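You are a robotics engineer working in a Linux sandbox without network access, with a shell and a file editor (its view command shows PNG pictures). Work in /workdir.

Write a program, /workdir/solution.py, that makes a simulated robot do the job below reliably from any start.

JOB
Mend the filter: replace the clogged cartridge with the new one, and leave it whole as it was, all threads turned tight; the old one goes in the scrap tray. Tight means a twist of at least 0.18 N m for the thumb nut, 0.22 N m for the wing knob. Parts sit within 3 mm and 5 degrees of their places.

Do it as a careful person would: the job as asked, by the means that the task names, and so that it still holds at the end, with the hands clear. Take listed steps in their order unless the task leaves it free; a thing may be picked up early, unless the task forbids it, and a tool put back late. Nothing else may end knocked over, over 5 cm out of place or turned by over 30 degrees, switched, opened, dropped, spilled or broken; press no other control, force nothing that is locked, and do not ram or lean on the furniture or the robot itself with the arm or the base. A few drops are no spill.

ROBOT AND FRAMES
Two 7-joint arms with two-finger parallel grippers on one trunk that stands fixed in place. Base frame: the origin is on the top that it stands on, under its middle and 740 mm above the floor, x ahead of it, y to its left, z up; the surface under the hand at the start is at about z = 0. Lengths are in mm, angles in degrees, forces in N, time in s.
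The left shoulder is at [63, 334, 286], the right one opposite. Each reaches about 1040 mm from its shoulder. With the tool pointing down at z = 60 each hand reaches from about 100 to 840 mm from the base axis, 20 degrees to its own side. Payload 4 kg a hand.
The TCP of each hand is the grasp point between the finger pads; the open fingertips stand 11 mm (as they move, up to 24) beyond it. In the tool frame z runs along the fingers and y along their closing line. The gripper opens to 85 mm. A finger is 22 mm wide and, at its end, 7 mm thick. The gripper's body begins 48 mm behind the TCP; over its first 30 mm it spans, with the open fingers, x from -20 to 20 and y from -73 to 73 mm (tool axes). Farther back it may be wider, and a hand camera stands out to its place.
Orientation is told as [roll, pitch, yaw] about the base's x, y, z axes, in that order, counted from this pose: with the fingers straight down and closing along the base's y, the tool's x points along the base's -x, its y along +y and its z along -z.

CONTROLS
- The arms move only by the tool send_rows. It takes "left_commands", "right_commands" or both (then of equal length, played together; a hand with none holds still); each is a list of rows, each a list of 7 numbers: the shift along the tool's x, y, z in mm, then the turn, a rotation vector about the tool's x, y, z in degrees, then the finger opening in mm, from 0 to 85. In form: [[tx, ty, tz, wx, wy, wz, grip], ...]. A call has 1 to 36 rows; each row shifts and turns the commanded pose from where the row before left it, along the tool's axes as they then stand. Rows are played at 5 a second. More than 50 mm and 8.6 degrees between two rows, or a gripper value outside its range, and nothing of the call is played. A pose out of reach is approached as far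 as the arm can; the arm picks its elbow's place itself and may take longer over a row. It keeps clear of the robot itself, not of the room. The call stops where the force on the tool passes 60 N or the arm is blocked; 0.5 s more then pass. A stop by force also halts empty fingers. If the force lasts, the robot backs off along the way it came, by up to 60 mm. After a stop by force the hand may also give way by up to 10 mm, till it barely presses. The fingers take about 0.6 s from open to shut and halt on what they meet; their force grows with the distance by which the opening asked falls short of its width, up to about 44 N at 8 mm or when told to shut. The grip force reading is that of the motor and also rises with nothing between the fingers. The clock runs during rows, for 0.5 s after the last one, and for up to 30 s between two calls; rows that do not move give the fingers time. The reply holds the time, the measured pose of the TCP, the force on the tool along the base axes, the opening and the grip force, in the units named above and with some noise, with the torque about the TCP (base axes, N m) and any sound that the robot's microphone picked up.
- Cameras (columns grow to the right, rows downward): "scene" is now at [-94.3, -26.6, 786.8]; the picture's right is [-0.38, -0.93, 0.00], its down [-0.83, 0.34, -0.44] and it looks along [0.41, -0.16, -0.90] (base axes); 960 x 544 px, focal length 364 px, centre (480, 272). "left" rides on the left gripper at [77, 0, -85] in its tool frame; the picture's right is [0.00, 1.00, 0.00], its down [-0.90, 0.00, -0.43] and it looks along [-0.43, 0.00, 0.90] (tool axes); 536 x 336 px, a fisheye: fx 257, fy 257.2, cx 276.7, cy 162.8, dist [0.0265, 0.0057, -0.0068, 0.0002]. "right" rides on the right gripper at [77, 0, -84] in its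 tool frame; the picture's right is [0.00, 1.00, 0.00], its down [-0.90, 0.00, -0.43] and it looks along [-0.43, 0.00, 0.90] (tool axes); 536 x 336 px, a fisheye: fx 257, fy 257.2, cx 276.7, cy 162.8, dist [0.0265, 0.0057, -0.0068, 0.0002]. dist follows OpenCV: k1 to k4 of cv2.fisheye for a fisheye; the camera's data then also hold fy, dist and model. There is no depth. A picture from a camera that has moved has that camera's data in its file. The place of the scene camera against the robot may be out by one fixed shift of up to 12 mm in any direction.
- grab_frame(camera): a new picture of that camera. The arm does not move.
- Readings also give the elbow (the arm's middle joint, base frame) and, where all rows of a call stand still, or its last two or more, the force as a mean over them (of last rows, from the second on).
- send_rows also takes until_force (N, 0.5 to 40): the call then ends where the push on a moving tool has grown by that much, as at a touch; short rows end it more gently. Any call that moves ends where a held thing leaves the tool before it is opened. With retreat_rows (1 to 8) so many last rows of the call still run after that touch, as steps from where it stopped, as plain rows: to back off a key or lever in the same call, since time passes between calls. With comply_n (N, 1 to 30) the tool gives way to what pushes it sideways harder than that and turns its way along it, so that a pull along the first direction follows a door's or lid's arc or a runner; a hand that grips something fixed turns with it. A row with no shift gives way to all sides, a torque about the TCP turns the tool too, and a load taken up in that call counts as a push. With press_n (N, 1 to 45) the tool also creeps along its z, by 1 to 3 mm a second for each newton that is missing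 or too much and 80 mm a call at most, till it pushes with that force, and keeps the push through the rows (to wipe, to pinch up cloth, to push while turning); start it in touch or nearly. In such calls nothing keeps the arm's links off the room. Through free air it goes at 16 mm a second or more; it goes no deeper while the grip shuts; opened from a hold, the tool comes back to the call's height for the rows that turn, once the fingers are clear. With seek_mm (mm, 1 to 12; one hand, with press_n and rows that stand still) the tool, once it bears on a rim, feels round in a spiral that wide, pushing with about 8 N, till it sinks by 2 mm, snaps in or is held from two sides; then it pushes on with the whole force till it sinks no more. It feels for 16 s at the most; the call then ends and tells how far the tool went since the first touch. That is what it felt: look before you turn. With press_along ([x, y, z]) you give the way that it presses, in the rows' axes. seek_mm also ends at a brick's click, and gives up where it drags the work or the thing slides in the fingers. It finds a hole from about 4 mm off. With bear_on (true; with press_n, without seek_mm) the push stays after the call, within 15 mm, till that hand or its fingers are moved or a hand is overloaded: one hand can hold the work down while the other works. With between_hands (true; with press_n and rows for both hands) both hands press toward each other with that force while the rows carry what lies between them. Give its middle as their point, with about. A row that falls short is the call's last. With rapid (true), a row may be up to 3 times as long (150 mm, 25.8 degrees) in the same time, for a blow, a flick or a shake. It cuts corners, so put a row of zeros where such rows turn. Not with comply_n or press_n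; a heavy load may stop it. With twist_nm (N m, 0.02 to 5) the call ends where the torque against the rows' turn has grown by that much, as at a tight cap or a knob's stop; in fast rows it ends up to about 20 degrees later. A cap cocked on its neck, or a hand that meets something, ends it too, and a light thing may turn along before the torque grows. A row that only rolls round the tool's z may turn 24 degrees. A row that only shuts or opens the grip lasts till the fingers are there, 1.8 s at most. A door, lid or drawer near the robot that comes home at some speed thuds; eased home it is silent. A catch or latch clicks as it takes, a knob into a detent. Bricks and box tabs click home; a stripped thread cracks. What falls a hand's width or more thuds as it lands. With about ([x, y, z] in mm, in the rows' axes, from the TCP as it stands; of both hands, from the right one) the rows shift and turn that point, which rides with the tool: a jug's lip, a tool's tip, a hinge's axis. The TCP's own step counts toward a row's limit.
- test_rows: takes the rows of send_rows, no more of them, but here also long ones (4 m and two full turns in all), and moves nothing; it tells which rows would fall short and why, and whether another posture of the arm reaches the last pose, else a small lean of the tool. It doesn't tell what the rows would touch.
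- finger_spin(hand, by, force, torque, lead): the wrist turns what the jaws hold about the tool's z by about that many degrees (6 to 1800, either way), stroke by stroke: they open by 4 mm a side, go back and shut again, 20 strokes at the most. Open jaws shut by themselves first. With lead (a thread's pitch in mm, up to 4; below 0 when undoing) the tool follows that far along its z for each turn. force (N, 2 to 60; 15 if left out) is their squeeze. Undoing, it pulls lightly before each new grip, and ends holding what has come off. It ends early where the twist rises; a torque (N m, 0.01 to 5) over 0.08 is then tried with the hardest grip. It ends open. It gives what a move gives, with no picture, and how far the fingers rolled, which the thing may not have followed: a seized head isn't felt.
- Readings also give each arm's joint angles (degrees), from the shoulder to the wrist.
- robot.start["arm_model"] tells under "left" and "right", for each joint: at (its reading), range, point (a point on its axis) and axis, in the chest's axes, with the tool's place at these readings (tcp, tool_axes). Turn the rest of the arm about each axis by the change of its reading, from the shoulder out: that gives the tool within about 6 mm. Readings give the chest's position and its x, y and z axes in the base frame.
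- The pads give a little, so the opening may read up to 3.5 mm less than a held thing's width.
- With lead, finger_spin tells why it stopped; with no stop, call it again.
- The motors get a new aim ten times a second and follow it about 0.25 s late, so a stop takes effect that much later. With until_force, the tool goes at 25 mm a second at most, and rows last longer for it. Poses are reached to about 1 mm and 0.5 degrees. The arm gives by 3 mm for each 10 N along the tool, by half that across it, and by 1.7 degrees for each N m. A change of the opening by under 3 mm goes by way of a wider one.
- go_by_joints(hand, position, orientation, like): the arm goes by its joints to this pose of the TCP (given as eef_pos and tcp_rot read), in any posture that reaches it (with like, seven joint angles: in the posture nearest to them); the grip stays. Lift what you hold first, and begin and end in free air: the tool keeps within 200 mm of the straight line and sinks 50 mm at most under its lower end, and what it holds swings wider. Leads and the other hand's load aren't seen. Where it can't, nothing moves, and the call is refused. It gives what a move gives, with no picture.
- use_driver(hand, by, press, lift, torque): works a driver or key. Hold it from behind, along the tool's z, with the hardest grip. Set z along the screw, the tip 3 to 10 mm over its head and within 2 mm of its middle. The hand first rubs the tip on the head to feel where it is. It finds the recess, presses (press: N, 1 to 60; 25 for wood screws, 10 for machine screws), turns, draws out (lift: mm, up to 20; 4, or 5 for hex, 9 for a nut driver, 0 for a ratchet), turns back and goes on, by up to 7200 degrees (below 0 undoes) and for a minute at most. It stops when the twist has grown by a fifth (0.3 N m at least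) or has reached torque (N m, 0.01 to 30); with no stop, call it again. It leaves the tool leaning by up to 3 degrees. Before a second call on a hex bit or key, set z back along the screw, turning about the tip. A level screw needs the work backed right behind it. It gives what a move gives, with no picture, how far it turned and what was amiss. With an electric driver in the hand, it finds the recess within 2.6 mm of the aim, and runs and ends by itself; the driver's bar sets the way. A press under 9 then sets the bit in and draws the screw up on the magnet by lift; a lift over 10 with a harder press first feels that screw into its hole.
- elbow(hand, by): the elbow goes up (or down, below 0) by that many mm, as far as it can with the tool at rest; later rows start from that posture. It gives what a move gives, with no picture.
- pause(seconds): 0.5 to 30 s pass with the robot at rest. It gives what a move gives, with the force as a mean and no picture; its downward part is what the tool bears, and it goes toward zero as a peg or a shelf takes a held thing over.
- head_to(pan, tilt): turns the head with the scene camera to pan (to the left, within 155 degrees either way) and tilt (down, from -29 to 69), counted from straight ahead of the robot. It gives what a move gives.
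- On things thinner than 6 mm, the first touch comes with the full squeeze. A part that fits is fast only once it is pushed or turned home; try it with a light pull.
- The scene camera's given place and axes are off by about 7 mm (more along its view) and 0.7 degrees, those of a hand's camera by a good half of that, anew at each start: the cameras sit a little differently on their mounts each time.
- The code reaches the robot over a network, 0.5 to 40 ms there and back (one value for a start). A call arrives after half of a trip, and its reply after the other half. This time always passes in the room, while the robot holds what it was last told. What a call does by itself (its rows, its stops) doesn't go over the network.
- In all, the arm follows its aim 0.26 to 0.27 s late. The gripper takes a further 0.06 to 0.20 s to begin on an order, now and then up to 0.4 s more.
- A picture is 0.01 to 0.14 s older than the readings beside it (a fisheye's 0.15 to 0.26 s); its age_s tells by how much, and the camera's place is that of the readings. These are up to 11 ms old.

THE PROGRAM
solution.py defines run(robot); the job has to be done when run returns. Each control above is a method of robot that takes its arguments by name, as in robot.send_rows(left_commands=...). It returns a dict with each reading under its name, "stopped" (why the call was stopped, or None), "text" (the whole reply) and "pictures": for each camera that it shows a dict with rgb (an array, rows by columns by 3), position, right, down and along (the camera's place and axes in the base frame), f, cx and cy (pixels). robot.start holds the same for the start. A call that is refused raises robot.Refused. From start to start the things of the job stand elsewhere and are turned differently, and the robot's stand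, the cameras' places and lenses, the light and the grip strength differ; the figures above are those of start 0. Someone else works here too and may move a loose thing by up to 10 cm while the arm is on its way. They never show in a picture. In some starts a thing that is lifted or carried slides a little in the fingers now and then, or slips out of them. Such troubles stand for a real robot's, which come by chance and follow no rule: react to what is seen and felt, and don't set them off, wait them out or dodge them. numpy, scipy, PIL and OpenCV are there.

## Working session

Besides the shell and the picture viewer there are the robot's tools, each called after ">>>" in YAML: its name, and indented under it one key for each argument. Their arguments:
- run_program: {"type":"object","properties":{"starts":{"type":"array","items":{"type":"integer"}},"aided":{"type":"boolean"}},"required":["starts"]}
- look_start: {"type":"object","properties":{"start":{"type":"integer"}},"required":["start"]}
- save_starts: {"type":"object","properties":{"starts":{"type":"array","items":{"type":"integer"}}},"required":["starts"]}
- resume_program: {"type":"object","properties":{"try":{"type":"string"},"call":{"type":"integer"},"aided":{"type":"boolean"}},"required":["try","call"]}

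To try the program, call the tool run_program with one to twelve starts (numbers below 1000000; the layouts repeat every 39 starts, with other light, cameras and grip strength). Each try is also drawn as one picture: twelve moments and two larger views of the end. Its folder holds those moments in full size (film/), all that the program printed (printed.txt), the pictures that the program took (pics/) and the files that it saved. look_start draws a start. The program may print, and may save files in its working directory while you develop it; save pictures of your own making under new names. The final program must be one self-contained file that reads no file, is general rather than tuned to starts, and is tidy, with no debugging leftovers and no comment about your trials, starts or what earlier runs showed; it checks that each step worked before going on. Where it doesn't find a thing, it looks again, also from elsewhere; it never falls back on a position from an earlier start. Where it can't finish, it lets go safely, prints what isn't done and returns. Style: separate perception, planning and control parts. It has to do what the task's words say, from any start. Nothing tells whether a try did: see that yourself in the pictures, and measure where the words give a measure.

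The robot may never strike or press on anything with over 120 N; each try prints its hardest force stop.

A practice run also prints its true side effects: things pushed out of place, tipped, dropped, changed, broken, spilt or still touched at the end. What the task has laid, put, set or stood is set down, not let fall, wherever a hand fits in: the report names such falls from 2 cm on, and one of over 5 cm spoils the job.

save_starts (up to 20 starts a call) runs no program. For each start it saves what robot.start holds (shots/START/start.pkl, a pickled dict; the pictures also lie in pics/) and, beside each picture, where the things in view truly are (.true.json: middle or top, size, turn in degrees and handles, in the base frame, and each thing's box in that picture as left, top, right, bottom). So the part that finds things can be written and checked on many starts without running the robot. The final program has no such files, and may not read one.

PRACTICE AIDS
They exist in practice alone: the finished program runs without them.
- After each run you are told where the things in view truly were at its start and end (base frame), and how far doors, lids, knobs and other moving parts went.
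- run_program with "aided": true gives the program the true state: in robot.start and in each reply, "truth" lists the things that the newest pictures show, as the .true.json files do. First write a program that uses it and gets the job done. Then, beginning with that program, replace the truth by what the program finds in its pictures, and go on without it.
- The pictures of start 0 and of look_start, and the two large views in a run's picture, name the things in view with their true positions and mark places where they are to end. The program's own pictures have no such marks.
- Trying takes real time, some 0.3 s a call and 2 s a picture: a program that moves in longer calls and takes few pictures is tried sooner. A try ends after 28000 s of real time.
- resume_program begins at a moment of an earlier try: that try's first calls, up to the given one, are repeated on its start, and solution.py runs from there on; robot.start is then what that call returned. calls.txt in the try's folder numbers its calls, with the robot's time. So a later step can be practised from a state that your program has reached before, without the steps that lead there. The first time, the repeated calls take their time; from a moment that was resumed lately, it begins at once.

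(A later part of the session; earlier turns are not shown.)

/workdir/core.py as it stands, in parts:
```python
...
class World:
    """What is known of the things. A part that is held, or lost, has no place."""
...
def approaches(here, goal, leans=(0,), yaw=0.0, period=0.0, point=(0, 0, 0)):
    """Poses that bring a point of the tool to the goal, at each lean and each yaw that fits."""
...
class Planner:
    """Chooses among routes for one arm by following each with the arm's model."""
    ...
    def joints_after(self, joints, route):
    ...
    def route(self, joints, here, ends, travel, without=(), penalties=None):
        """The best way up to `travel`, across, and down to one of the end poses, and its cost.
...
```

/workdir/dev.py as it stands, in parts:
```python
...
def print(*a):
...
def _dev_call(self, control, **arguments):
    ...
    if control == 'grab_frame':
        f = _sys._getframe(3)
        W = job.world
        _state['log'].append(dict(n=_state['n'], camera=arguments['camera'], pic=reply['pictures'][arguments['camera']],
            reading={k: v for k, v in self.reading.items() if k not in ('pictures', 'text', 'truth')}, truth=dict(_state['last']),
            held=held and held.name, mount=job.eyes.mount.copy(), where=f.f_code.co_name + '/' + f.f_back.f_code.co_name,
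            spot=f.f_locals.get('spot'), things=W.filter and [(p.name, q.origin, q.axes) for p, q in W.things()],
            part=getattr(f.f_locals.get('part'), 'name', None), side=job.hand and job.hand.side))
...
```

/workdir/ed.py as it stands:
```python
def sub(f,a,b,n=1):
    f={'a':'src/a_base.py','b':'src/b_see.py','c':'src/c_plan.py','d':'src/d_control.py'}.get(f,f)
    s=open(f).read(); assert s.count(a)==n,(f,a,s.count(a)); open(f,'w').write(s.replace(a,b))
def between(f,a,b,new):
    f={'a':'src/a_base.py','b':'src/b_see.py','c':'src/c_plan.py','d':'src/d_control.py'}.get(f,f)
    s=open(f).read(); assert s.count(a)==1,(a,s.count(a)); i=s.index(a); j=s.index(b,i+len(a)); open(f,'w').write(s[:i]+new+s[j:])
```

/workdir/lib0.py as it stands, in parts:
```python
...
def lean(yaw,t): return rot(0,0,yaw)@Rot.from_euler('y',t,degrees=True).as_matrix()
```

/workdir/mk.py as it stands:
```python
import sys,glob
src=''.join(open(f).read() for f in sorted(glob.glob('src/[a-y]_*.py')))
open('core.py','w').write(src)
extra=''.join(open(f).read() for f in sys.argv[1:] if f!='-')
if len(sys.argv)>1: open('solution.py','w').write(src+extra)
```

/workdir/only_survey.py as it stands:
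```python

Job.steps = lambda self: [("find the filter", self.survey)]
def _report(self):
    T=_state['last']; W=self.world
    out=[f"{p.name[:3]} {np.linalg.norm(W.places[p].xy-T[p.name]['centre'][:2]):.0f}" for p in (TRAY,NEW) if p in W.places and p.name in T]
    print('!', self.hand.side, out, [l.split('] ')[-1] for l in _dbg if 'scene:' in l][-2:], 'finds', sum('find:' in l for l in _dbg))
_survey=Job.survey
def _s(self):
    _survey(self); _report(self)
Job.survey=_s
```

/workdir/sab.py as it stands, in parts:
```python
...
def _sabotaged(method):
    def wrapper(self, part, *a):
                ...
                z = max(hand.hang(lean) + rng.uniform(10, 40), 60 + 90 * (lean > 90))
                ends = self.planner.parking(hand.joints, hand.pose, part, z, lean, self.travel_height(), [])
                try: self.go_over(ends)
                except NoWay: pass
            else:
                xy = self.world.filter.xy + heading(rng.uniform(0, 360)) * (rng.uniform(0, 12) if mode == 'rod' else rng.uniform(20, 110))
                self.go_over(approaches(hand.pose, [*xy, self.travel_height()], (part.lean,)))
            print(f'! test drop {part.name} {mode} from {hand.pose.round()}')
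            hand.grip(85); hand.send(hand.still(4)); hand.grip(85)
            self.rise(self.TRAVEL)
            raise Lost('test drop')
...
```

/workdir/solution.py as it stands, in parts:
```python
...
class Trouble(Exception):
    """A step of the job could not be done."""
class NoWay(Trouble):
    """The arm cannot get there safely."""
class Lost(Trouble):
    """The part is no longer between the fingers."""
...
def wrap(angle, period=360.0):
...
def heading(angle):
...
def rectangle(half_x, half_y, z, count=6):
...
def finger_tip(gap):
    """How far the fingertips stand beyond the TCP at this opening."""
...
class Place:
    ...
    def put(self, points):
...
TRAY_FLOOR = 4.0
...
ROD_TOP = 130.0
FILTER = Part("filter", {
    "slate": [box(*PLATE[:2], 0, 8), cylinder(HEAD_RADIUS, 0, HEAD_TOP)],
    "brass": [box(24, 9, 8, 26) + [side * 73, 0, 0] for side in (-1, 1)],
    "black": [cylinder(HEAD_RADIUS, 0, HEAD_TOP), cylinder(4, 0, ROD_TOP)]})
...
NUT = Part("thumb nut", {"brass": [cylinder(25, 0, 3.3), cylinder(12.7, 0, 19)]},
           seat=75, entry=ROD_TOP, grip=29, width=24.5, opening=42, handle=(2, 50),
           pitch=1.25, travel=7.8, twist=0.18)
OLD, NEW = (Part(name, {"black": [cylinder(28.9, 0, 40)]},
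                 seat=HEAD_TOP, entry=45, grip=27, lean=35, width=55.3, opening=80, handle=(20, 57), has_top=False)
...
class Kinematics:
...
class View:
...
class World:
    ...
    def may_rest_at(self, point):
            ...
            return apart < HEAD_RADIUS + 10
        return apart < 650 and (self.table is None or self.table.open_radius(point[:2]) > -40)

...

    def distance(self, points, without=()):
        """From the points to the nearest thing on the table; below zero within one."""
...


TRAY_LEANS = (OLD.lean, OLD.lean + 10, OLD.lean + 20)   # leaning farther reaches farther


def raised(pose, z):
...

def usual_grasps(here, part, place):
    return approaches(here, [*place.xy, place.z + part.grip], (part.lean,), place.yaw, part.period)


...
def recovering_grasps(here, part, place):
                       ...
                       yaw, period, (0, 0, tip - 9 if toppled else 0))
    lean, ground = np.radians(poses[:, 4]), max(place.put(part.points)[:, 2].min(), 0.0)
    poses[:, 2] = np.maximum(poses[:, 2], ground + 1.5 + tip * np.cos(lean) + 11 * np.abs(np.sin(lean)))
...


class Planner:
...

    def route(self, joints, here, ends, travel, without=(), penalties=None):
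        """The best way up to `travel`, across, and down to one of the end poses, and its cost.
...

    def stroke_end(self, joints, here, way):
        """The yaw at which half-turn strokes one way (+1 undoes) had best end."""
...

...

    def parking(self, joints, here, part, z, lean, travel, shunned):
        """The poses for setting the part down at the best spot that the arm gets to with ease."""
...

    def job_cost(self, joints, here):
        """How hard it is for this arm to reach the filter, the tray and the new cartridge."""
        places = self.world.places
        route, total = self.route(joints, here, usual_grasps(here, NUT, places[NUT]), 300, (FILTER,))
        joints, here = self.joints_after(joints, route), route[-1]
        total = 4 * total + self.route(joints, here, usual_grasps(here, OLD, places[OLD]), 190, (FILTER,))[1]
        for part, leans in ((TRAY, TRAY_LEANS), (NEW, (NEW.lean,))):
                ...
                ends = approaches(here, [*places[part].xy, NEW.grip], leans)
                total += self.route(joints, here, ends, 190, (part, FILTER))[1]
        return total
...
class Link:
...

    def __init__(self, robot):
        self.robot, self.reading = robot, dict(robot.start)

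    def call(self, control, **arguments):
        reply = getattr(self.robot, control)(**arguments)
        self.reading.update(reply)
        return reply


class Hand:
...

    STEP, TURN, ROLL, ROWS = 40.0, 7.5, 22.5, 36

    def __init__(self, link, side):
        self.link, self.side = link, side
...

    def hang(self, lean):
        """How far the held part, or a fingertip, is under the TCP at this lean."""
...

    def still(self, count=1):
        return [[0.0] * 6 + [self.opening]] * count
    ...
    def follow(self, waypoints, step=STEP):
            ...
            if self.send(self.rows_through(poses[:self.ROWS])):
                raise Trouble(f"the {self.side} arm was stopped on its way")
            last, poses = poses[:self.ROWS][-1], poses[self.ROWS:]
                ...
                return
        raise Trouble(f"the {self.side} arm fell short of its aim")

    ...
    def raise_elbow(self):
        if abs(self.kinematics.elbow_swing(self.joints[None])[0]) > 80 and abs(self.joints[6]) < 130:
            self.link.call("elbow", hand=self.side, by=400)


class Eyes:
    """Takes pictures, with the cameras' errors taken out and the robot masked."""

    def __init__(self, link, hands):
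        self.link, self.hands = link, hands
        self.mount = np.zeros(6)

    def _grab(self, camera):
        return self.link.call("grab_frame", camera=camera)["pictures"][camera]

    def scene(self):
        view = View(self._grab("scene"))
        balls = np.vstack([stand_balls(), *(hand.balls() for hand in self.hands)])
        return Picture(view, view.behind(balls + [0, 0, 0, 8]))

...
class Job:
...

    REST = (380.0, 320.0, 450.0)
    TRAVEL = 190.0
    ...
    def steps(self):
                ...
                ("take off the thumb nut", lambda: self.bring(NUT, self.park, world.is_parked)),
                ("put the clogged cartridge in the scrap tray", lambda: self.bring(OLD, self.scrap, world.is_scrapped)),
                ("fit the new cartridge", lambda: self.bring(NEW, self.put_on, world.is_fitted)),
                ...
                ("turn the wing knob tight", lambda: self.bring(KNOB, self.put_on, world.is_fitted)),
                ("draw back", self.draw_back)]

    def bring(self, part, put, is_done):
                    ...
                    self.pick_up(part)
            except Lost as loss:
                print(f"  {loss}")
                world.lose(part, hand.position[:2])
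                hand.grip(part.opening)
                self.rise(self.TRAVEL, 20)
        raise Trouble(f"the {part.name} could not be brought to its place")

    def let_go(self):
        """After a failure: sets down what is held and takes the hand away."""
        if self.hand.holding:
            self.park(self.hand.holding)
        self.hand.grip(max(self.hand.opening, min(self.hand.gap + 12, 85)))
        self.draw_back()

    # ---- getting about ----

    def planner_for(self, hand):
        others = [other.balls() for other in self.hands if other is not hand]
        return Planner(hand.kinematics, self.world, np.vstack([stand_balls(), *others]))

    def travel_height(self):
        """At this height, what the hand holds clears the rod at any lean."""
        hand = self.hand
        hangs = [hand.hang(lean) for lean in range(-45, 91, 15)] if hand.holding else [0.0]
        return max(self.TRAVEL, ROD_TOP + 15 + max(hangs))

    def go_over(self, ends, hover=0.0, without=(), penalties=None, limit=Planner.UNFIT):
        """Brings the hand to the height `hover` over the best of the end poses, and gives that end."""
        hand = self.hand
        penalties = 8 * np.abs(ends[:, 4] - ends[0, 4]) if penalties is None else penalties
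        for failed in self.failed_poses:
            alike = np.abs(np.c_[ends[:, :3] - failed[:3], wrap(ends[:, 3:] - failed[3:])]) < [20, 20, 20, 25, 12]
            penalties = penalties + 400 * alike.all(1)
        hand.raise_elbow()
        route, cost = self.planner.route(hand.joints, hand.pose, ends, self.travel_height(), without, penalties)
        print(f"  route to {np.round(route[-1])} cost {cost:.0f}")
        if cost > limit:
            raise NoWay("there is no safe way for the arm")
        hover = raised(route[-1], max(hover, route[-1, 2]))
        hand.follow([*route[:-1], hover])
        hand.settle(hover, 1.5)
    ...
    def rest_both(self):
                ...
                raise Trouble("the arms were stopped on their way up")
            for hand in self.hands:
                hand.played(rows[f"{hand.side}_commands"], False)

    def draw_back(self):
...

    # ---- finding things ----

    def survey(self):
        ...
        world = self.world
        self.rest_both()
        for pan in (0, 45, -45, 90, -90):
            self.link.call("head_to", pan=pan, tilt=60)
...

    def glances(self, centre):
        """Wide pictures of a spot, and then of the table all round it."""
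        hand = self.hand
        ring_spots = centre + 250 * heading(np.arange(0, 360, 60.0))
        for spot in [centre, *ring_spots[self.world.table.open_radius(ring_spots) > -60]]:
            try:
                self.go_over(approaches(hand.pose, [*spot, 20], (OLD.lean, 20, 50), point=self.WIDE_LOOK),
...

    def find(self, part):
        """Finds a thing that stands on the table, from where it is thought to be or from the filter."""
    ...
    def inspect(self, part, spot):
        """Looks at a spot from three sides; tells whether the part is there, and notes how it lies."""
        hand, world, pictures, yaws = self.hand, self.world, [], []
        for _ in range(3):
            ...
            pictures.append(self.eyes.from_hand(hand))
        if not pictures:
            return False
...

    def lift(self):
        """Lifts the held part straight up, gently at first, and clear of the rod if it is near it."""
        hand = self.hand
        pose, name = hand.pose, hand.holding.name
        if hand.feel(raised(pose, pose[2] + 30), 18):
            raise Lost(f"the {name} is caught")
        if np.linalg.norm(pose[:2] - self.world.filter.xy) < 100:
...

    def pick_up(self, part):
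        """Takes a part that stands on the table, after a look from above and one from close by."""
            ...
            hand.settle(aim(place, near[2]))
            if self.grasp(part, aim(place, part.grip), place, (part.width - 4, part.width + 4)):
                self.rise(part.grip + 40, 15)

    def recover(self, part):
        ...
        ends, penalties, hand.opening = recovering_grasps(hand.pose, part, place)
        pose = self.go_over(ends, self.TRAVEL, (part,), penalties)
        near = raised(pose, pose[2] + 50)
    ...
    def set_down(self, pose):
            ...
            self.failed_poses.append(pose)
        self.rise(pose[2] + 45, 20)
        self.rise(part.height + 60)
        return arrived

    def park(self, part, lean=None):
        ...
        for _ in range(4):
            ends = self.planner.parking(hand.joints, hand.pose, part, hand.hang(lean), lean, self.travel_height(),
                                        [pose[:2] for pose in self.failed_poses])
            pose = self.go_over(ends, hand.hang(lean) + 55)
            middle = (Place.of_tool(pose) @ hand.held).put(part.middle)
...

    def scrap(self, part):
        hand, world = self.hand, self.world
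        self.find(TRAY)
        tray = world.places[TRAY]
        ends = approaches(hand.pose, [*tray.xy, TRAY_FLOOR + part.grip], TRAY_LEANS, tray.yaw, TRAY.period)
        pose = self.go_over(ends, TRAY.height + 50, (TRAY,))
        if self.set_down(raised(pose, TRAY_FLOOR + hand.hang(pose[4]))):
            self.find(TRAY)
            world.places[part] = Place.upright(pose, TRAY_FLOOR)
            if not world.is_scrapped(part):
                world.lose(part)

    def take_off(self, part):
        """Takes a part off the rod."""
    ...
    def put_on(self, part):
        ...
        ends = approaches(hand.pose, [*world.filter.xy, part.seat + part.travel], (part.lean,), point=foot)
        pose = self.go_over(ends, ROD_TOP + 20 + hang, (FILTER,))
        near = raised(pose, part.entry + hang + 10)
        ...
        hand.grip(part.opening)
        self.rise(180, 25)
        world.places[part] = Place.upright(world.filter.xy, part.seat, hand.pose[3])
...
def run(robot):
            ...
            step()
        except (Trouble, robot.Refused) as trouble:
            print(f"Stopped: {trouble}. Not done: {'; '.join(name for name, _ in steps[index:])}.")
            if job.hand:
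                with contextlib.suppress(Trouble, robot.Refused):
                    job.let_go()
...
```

```bash
cd /workdir && cat > t24.py <<'EOF'
from t20 import *
np.set_printoptions(precision=0,suppress=True,linewidth=200,legacy='1.25')
for goal,leans in (((380,320,450),(0,)),((350,320,600),(0,-20,-40,20,40,60)),((400,320,620),(0,30,60)),((450,320,640),(0,30,60)),((420,320,560),(0,30,60))):
  print(goal)
  for s in (0,3,6,9,25):
    d=start(s); out=[]
    for side in ('left','right'):
        K=Kinematics(d,side); pl=Planner(K,World(),stand_balls()); q=np.array(d[side+'_joint angles'])
        here=Place(np.array(d[side+'_eef_pos']),turn('xyz',d[side+'_tcp_rot'])@tool_axes(0,0)).tool_pose
        ends=approaches(here,np.array(goal)*[1,np.sign(K.shoulder[1]),1],leans)
        r,c=pl.route(q,here,ends,340,penalties=0*ends[:,0]); qa=pl.joints_after(q,r)
        out+= [r[-1][3:],round(c),qa,K.forward(qa[None])[2][0,3]]
    print('  ',s,*out)
EOF
OMP_NUM_THREADS=1 python3 t24.py
```

```text
(380, 320, 450)
   0 [165.   0.] 19 [ 29.   1.  28.  80.  -0. 100.  14.] [ 70. 331. 706.] [165.   0.] 20 [ 40.   0.  40.  80.  -0. 100. -16.] [  70. -330.  706.]
   3 [165.   0.] 20 [ 40.   0.  39.  80.  -0. 100.  14.] [ 70. 331. 707.] [165.   0.] 19 [ 32.   1.  31.  80.  -0. 100. -16.] [  70. -331.  707.]
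   6 [165.   0.] 17 [  2.   1.   0.  79.  -0. 100.  13.] [ 70. 335. 707.] [-165.    0.] 30 [-48.   4. -54.  78.   4. 100.  10.] [  72. -355.  706.]
   9 [165.   0.] 19 [ 28.   1.  28.  80.  -0. 100.  14.] [ 70. 331. 707.] [165.   0.] 17 [  1.   1.  -0.  79.   0. 100. -17.] [  70. -335.  707.]
   25 [165.   0.] 17 [  5.   1.   4.  79.  -0. 100.  14.] [ 70. 334. 707.] [-165.    0.] 19 [-29.   3. -33.  78.   1. 100.  12.] [  71. -344.  706.]
(350, 320, 600)
   0 [ 30. -40.] 60 [ 37. -16.  -3.  78.  37. 100. 123.] [-30. 405. 690.] [ 60. -40.] 149 [  68.  -29.   52.   71.   -6.   98. -136.] [  -7. -515.  658.]
   3 [ 30. -40.] 60 [ 51. -16.   4.  78.  41. 103. 118.] [-10. 425. 690.] [ 60. -40.] 66 [  47.  -18.   56.   71.  -23.  102. -119.] [ -18. -426.  688.]
   6 [180.  40.] 27 [-28. -25.  -9.  82. -16.  85.  14.] [-103.  249.  665.] [-15. -40.] 164 [ -97.   24. -159.   81.   49.  104.  123.] [  21. -497.  671.]
   9 [180.  40.] 22 [ -1. -24.  -2.  82.  -0.  82.  -1.] [-114.  331.  669.] [180.  40.] 26 [ 31. -25.   7.  82.  18.  85. -19.] [ -91. -426.  667.]
   25 [180.  40.] 24 [-24. -25.  -8.  82. -14.  84.  12.] [-106.  261.  666.] [-165.   40.] 59 [-69. -25. -14.  81. -44. 102.  53.] [  -8. -166.  667.]
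(400, 320, 620)
   0 [210.  30.] 317 [ 28.  -4.   4.  59.  25. 105. -42.] [ 34. 350. 705.] [210.  30.] 33 [ 67. -16.  51.  61.   4. 100.  18.] [  23. -435.  692.]
   3 [210.  30.] 234 [ 38.  -5.  12.  59.  26. 106. -44.] [ 36. 356. 705.] [210.  30.] 124 [ 52. -12.  47.  61.  -4. 100.  25.] [  15. -398.  699.]
   6 [195.  30.] 31 [ -8.  -8. -16.  61.   9.  98. -20.] [  1. 328. 703.] [-195.   30.] 74 [-87. -21. -46.  61. -28. 103.  10.] [  44. -174.  676.]
   9 [195.  30.] 26 [ 22.  -8.   5.  62.  16.  99. -25.] [  8. 356. 703.] [180.  30.] 21 [ 14. -10.   7.  63.   4.  97.  -5.] [  -6. -352.  701.]
   25 [195.  30.] 25 [ -4.  -8. -13.  61.  10.  98. -20.] [  2. 332. 703.] [-180.   30.] 26 [-52. -11. -34.  62. -15.  98.  11.] [   1. -265.  698.]
(450, 320, 640)
   0 [210.  30.] 621 [ 35.   4.  20.  46.  21. 107. -36.] [ 87. 318. 705.] [195.  30.] 167 [ 37.  -1.  43.  51. -10. 101.  17.] [  60. -339.  706.]
   3 [210.  30.] 483 [ 44.   4.  29.  47.  20. 107. -35.] [ 86. 314. 706.] [210.  30.] 290 [ 22.   3.  42.  48. -26. 108.  37.] [  86. -327.  706.]
   6 [255.  60.] 85 [-106.  -35.  -86.   52.   17.   99.  -57.] [115.  92. 629.] [-195.   30.] 127 [-41.   4. -60.  48.  19. 103. -24.] [  70. -350.  706.]
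   9 [225.  60.] 86 [-17.  -2. -57.  75.  58.  94. -73.] [ 35. 331. 706.] [180.  30.] 22 [  6.  -1.   3.  51.   1. 100.  -2.] [  54. -336.  707.]
   25 [255.  60.] 76 [-106.  -32.  -93.   52.   23.  100.  -60.] [111. 107. 639.] [-195.   30.] 27 [-25.   2. -39.  49.  16. 102. -22.] [  67. -341.  707.]
(420, 320, 560)
   0 [225.  30.] 101 [ 30.  -2.   5.  69.  29. 100. -62.] [ 52. 341. 706.] [195.  30.] 28 [ 50. -16.  36.  77.   8.  86.   4.] [  -6. -420.  691.]
   3 [225.  30.] 85 [ 40.  -2.  14.  69.  29. 101. -63.] [ 53. 344. 706.] [195.  30.] 30 [ 50. -16.  36.  77.   8.  86.   4.] [  -6. -420.  692.]
   6 [180.  30.] 21 [-10. -11.  -8.  77.  -2.  84.   1.] [-21. 322. 699.] [-165.   30.] 50 [-81. -17. -43.  75. -35.  95.  42.] [  33. -208.  688.]
   9 [165.  30.] 21 [ 14. -11.  15.  77.  -5.  85.  16.] [-16. 355. 699.] [180.  30.] 21 [  6. -11.   3.  77.   2.  84.  -3.] [ -20. -344.  699.]
   25 [180.  30.] 21 [ -6. -11.  -6.  77.  -1.  84.  -0.] [-21. 327. 699.] [-180.   30.] 25 [-42. -13. -28.  76. -12.  86.  10.] [ -16. -270.  696.]
```

View /workdir/runs/030_start9/film.png

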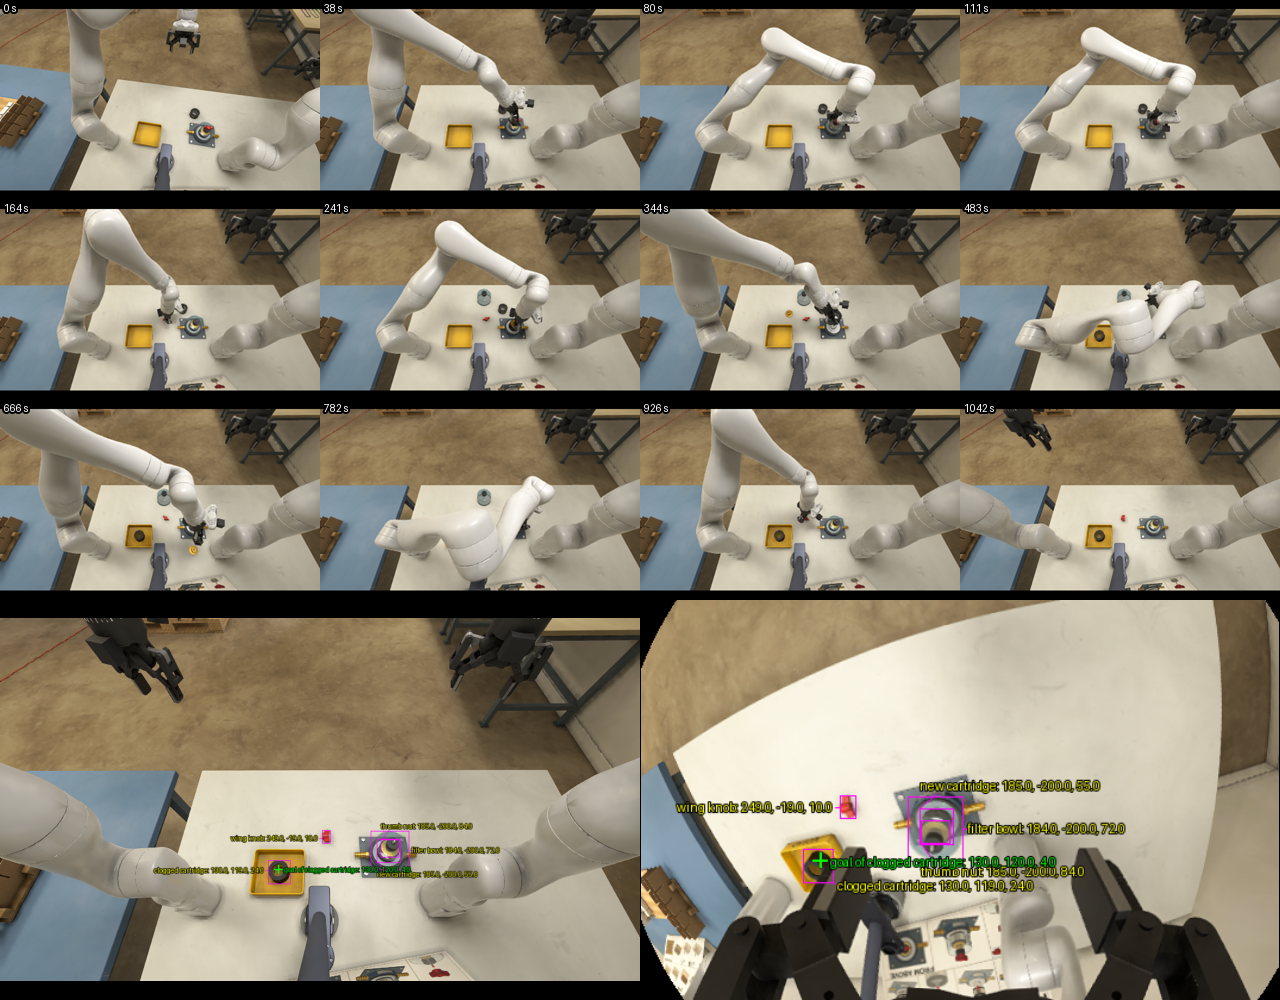

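```bash
cd /workdir && cat > t25.py <<'EOF'
from t20 import *
np.set_printoptions(precision=0,suppress=True,linewidth=200,legacy='1.25')
Q=np.array([[start(s)[h+'_joint angles'] for h in ('left','right')] for s in range(39)]).reshape(-1,7); print(Q.min(0),Q.max(0))
d=start(0)
for side in ('left','right'):
    K=Kinematics(d,side)
    for q in ([0,-5,0,60,0,85,0],[0,-8,0,68,0,90,0],[0,0,0,55,0,100,0]):
        tcp,ax,pts,_=K.forward(np.array([q],float)); print(side,Place(tcp[0],ax[0]).tool_pose,pts[0,3],pts[0,5])
import collections
print([(s,[int(v) for v in truths(s)['wing knob']['centre'][:2]],int(truths(s)['wing knob']['yaw'])) for s in range(39) if 'wing knob' in truths(s)])
EOF
OMP_NUM_THREADS=1 python3 t25.py
```

```text
[ -50.  -33.  -89.   28.  -26.   78. -155.] [124.  48.  73. 102.  31. 112. 163.]
left [ 480.  329.  648. -180.   40.] [ 23. 335. 705.] [281. 329. 885.]
left [ 428.  329.  591. -180.   30.] [  1. 335. 702.] [274. 329. 860.]
left [ 448.  329.  606. -180.   25.] [ 60. 335. 706.] [318. 329. 887.]
right [ 480. -329.  648. -180.   40.] [  23. -335.  705.] [ 281. -329.  885.]
right [ 428. -329.  592. -180.   30.] [   1. -335.  702.] [ 274. -329.  860.]
right [ 448. -329.  606. -180.   25.] [  60. -335.  706.] [ 318. -329.  887.]
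[(0, [215, 0], -90), (1, [215, 100], -90), (2, [215, 0], -90), (3, [165, 50], -90), (4, [165, 100], -90), (5, [215, 100], -90), (6, [600, -85], 0), (7, [215, 100], -90), (8, [215, 0], -90), (9, [185, -200], 90), (10, [215, 100], -90), (11, [215, 50], -90), (12, [215, 100], -90), (13, [215, 0], -90), (14, [265, 50], -90), (15, [115, 150], -90), (16, [215, 100], -90), (17, [265, 50], -90), (18, [600, -85], 0), (19, [265, 50], -90), (20, [215, -50], -90), (21, [600, -85], 0), (22, [215, 50], -90), (23, [215, -50], -90), (24, [215, 100], -90), (25, [600, -85], 0), (26, [115, 150], -90), (27, [215, 50], -90), (28, [600, -85], 0), (29, [600, -85], 0), (30, [265, 50], -90), (31, [600, -85], 0), (32, [215, 0], -90), (33, [215, 50], -90), (34, [265, 100], -90), (35, [265, 50], -90), (36, [215, 100], -90), (37, [165, -50], -90), (38, [165, -50], -90)]
```

```bash
cd /workdir && python3 - <<'EOF'
from ed import *
between('c',"    def distance(self, points, without=()):","\n\nTRAY_LEANS",'''    def _asides(self, points, without=()):
        """For each block, how far the points are beside it, and its top."""
        for place, halves, radius, top in self.blocks(without):
            beyond = np.abs((points - place.origin) @ place.axes)[..., :2] - halves
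            yield np.linalg.norm(np.maximum(beyond, 0), axis=-1) + np.minimum(beyond.max(-1), 0) - radius, top

    def distance(self, points, without=()):
        """From the points to the nearest thing on the table; below zero within one."""
        unknown = self.table.open_radius(points[..., :2]), self.UNKNOWN_TOP
        distances = []
        for aside, top in [unknown, *self._asides(points, without)]:
            above = points[..., 2] - top
            outside = np.hypot(np.maximum(aside, 0), np.maximum(above, 0))
            distances.append(outside + np.minimum(np.maximum(aside, above), 0))
        return np.min(distances, 0)

    def headroom(self, points, radii):
        """By how much balls must go up to pass over the table and the known things near them."""
        tops = [np.where(aside < radii + 22, top, 25.0) for aside, top in self._asides(points)]
        return np.max(tops, 0) + 20 + radii - points[..., 2]
''')
sub('c',"TRAY_LEANS = (OLD.lean, OLD.lean + 10, OLD.lean + 20)   # leaning farther reaches farther\n",
"""TRAVEL = 190.0                                          # the height at which an empty hand gets about
TRAY_LEANS = (OLD.lean, OLD.lean + 10, OLD.lean + 20)   # leaning farther reaches farther
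CLOSE_LOOK, WIDE_LOOK = (-48, 0, 176), (25, 0, 300)     # points of the tool's frame that its camera sees well
""")
sub('c',"def usual_grasps(",'''def viewpoints(here, spot, table, close):
    """Poses from which the hand's camera sees a spot, and their penalties. The wrist is to stay over the table."""
    poses = approaches(here, [*spot, 20], (0, 20, 35, 50), point=WIDE_LOOK)
    penalties = 8 * np.abs(poses[:, 4] - 35)
    if close:
        near = approaches(here, [*spot, 30], (0, 25, 45), point=CLOSE_LOOK)
        poses, penalties = np.vstack([near, poses]), np.r_[6 * near[:, 4], 400 + penalties]
    wrists = (poses[:, :3] - 200 * tool_axes(poses[:, 3], poses[:, 4])[..., 2])[:, :2]
    return poses, penalties + 2000 * ((table.open_radius(wrists) < 0) | (wrists[:, 0] < 0))


def usual_grasps(''')
between('c',"    def route(self, joints","    def stroke_end",'''    def route(self, joints, here, ends, without=(), penalties=None, load=None):
        """The best way up, across, and down to one of the end poses, and its cost.
        Without penalties, the first of the ends has the lean that is liked best.
        A load, given as points in the tool's frame, is carried as low as the things on the way allow."""
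        penalties = 8 * np.abs(ends[:, 4] - ends[0, 4]) if penalties is None else penalties
        count = 3 if load is None else 3 + int(np.linalg.norm(ends[:, :2] - here[:2], axis=1).max() / 30)
        floor = np.array([-np.inf, -np.inf, TRAVEL if load is None else 0.0, -np.inf, -np.inf])
        across = np.linspace(np.maximum(here, floor), np.maximum(ends, floor), count, axis=1)
        if abs(here[4]) + np.abs(ends[:, 4]).max() > 5:
            upright = across.copy()
            upright[..., 4] *= np.abs(np.linspace(-1, 1, count))
            across, ends, penalties = np.vstack([across, upright]), np.tile(ends, (2, 1)), np.tile(penalties, 2)
        if load is not None:
            balls = np.vstack([Kinematics.HAND, np.c_[load, np.zeros(len(load))]])
            centres = balls[:, :3] @ tool_axes(across[..., 3], across[..., 4]).swapaxes(-1, -2) + across[..., None, :3]
            least = across[..., 2] + self.world.headroom(centres, balls[:, 3]).max(-1)
            across[..., 2] = np.maximum(across[..., 2], ndimage.maximum_filter1d(least, 3, axis=1))
        routes = np.concatenate([across, ends[:, None]], 1)
        costs = self.costs(joints, routes, without) + penalties
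        return np.vstack([here, routes[costs.argmin()]]), costs.min()

''')
between('c',"    def parking(self, joints","    def job_cost",'''    def parking(self, joints, here, part, z, lean, load, shunned):
        """The poses for setting the part down at the best spot that the arm gets to with ease."""
        tried, taken = [], list(shunned)
        for spot in self.parking_spots(part):
            if all(np.linalg.norm(spot - other) > 70 for other in taken):
                ends = approaches(here, [*spot, z], (lean,))
                tried.append((self.route(joints, here, ends, load=load)[1], ends))
                taken.append(spot)
                if tried[-1][0] < 250 or len(tried) == 8:
                    break
        return min(tried, key=lambda pair: pair[0])[1]

''')
sub('c',"usual_grasps(here, NUT, places[NUT]), 300, (FILTER,))","usual_grasps(here, NUT, places[NUT]), (FILTER,))")
sub('c',"usual_grasps(here, OLD, places[OLD]), 190, (FILTER,))","usual_grasps(here, OLD, places[OLD]), (FILTER,))")
sub('c',"ends, 190, (part, FILTER))","ends, (part, FILTER))")
sub('c',"self.table.open_radius(point[:2]) > -40","self.table.open_radius(point[:2]) > -25")
sub('c',"max(place.put(part.points)[:, 2].min(), 0.0)","max(place.lowest(part.points), 0.0)")

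sub('d',"""        reply = getattr(self.robot, control)(**arguments)
""","""        try:
            reply = getattr(self.robot, control)(**arguments)
        except self.robot.Refused as refusal:
            raise NoWay(f"{control} was refused: {refusal}") from refusal
""")
sub('d',"""    STEP, TURN, ROLL, ROWS = 40.0, 7.5, 22.5, 36
""","""    STEP, TURN, ROLL, ROWS = 40.0, 7.5, 22.5, 36
    UP = [0.0, -5.0, 0.0, 60.0, 0.0, 85.0, 0.0]     # joint angles: the elbow upright, the hand high over the table
""")
between('d',"    def hang(self, lean):","    def still(",'''    def load(self):
        """Points of the held part and of the fingertips, in the tool's frame."""
        if not self.holding:
            return None
        points = np.vstack([self.holding.points[::2], np.outer([0, 1, 2], self.holding.middle)])
        return np.vstack([self.held.put(points), rectangle(11, self.gap / 2, finger_tip(self.gap), 1)])

    def hang(self, lean):
        """How far the held part, or a fingertip, is under the TCP at this lean."""
        return -(self.load() @ tool_axes(0, lean)[2]).min()

''')
sub('d',"""raise Trouble(f"the {self.side} arm was stopped on its way")""","""raise NoWay(f"the {self.side} arm was stopped on its way")""")
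sub('d',"""raise Trouble(f"the {self.side} arm fell short of its aim")""","""raise NoWay(f"the {self.side} arm fell short of its aim")""")
sub('d',"""            self.link.call("elbow", hand=self.side, by=400)
""","""            self.link.call("elbow", hand=self.side, by=400)

    def rise(self, z, step=STEP):
        if self.position[2] < z - 1:
            self.follow([raised(self.pose, z)], step)

    def stand_up(self):
        \"\"\"Takes the arm out of the way, into a posture from which it moves with ease.\"\"\"
        with contextlib.suppress(NoWay):
            self.rise(World.UNKNOWN_TOP + 75)
        tcp, axes, _, _ = self.kinematics.forward(np.array([self.UP]))
        angles = Rotation.from_matrix(axes[0] @ tool_axes(0, 0).T).as_euler("xyz", degrees=True)
        with contextlib.suppress(NoWay):
            self.link.call("go_by_joints", hand=self.side, position=tcp[0].tolist(), orientation=angles.tolist(),
                           like=self.UP)
        self.aim = self.place
""")
between('d',"    REST = (380.0","    def __init__(self, robot):\n        self.link = Link(robot)","""    MOVES = 20      # at the most, for one step of the job

""")
sub('d',"lambda: self.bring(OLD, self.scrap, world.is_scrapped)),","self.discard),")
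sub('d',"""("draw back", self.draw_back)]""","""("draw back", lambda: self.hand.stand_up())]""")
between('d',"            except Lost as loss:","    # ---- finding things",'''            except Lost as loss:
                print(f"  {loss}")
                world.lose(part, hand.position[:2])
                hand.grip(part.opening)
                hand.rise(TRAVEL, 20)
            except NoWay as hindrance:
                print(f"  {hindrance}")
                if not hand.holding:
                    hand.stand_up()
        raise Trouble(f"the {part.name} could not be brought to its place")

    def discard(self):
        self.find(TRAY)
        self.bring(OLD, self.scrap, self.world.is_scrapped)

    def let_go(self):
        """After a failure: sets down what is held and takes the hand away."""
        hand = self.hand
        if hand.holding:
            self.park(hand.holding)
        hand.grip(max(hand.opening, min(hand.gap + 12, 85)))
        hand.stand_up()

    # ---- getting about ----

    def planner_for(self, hand):
        others = [other.balls() for other in self.hands if other is not hand]
        return Planner(hand.kinematics, self.world, np.vstack([stand_balls(), *others]))

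    def go_over(self, ends, hover=0.0, without=(), penalties=None, limit=Planner.UNFIT):
        """Brings the hand over the best of the end poses, an empty one to the height `hover`. Gives that end."""
        hand = self.hand
        penalties = 8 * np.abs(ends[:, 4] - ends[0, 4]) if penalties is None else penalties
        for failed in self.failed_poses:
            alike = np.abs(np.c_[ends[:, :3] - failed[:3], wrap(ends[:, 3:] - failed[3:])]) < [20, 20, 20, 25, 12]
            penalties = penalties + 400 * alike.all(1)
        if not hand.holding:
            hand.raise_elbow()
        route, cost = self.planner.route(hand.joints, hand.pose, ends, without, penalties, hand.load())
        print(f"  route to {np.round(route[-1])} cost {cost:.0f}", route[:, 2].round() if hand.holding else '')
        if cost > limit:
            raise NoWay("there is no safe way for the arm")
        if hand.holding:
            hand.rise(route[1, 2], 12)
        way = route[2:-1] if hand.holding else [*route[:-1], raised(route[-1], max(hover, route[-1, 2]))]
        try:
            hand.follow(way)
        except NoWay:
            self.failed_poses.append(route[-1])
            raise
        hand.settle(way[-1], 1.5)
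        return route[-1]

    def view(self, spot, close=False, shunned=()):
        """A picture of the spot from a yaw unlike the shunned ones; None if the arm cannot get there."""
        hand = self.hand
        ends, penalties = viewpoints(hand.pose, spot, self.world.table, close)
        fresh = (np.abs(wrap(ends[:, [3]] - shunned)) > 70).all(1)
        try:
            self.go_over(ends[fresh], penalties=penalties[fresh], limit=Planner.RISKY)
        except NoWay:
            return None
        return self.eyes.from_hand(hand)

''')
sub('d',"        self.rest_both()\n","        for hand in self.hands:\n            hand.stand_up()\n")
between('d',"    def glances(self, centre):","    def find(self, part):",'''    def glances(self, centre):
        """Wide pictures of a spot, and then of the table all round it."""
        around = centre + 250 * heading(np.arange(0, 360, 60.0))
        return filter(None, map(self.view, [centre, *around[self.world.table.open_radius(around) > -60]]))

''')
between('d',"""        hand, world, pictures, yaws = self.hand, self.world, [], []""","        if not pictures:",'''        world, pictures, yaws = self.world, [], []
        while len(pictures) < 3 and (picture := self.view(spot, True, yaws)):
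            pictures.append(picture)
            yaws.append(self.hand.pose[3])
''')
sub('d',"        self.rise(self.TRAVEL, 20)\n        self.world.lose(part)","        hand.rise(TRAVEL, 20)\n        self.world.lose(part)")
between('d',"    def lift(self):","    def pick_up",'''    def lift(self):
        hand = self.hand
        if hand.feel(raised(hand.pose, hand.pose[2] + 30), 18):
            raise Lost(f"the {hand.holding.name} is caught")

''')
sub('d',"""            if self.grasp(part, aim(place, part.grip), place, (part.width - 4, part.width + 4)):
                self.rise(part.grip + 40, 15)
""","""            self.grasp(part, aim(place, part.grip), place, (part.width - 4, part.width + 4))
""")
sub('d',"self.go_over(ends, self.TRAVEL, (part,), penalties)","self.go_over(ends, TRAVEL, (part,), penalties)")
sub('d',"""        self.rise(pose[2] + 45, 20)
        self.rise(part.height + 60)
""","""        hand.rise(max(pose[2] + 45, part.height + 30), 20)
""")
sub('d',"hand.hang(lean), lean, self.travel_height(),","hand.hang(lean), lean, hand.load(),")
sub('d',"pose = self.go_over(ends, hand.hang(lean) + 55)","pose = self.go_over(ends)")
between('d',"    def scrap(self, part):","    def take_off",'''    def scrap(self, part):
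        """Sets the held part down in the tray, and looks whether the tray was where it was thought to be."""
        hand, world = self.hand, self.world
        tray = world.places[TRAY]
        ends = approaches(hand.pose, [*tray.xy, TRAY_FLOOR + part.grip], TRAY_LEANS, tray.yaw, TRAY.period)
        pose = self.go_over(ends, without=(TRAY,))
        if self.set_down(raised(pose, TRAY_FLOOR + hand.hang(pose[4]))):
            world.places[part] = Place.upright(pose, TRAY_FLOOR)
        self.find(TRAY)
        if part in world.places and not world.is_scrapped(part):
            world.lose(part)

''')
sub('d',"pose = self.go_over(ends, ROD_TOP + 20 + hang, (FILTER,))","pose = self.go_over(ends, without=(FILTER,))")
sub('d',"self.rise(180, 25)","hand.rise(180, 25)")
sub('d',"except (Trouble, robot.Refused) as trouble:","except Trouble as trouble:")
sub('d',"contextlib.suppress(Trouble, robot.Refused)","contextlib.suppress(Trouble)")
sub('sab.py',"z, lean, self.travel_height(), [])","z, lean, hand.load(), [])")
sub('sab.py',"try: self.go_over(ends)\n","try: hand.follow([self.go_over(ends)])\n")
sub('sab.py',"self.go_over(approaches(hand.pose, [*xy, self.travel_height()], (part.lean,)))","self.go_over(approaches(hand.pose, [*xy, 150 + hand.hang(part.lean)], (part.lean,)))")
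sub('sab.py',"self.rise(self.TRAVEL)","hand.rise(TRAVEL)")
sub('dev.py',"f = _sys._getframe(3)\n","f = _sys._getframe(3)\n        if f.f_code.co_name == 'view': _spot = f.f_locals['spot']; f = f.f_back\n        else: _spot = None\n")
sub('dev.py',"spot=f.f_locals.get('spot')","spot=_spot")
EOF
grep -n "self.rise\|self.TRAVEL\|travel_height\|draw_back" src/*.py; python3 mk.py dev.py only_survey.py && python3 -m pyflakes solution.py 2>/dev/null | head; python3 -c "import solution"; python3 - <<'EOF'
from t_util import *
print(sorted(round(start(s)[h+'_eef_pos'][2]) for s in range(39) for h in ('left','right'))[:8])
EOF
```

```text
src/d_control.py:159:            self.rise(World.UNKNOWN_TOP + 75)
[295, 295, 296, 317, 317, 321, 321, 323]
```

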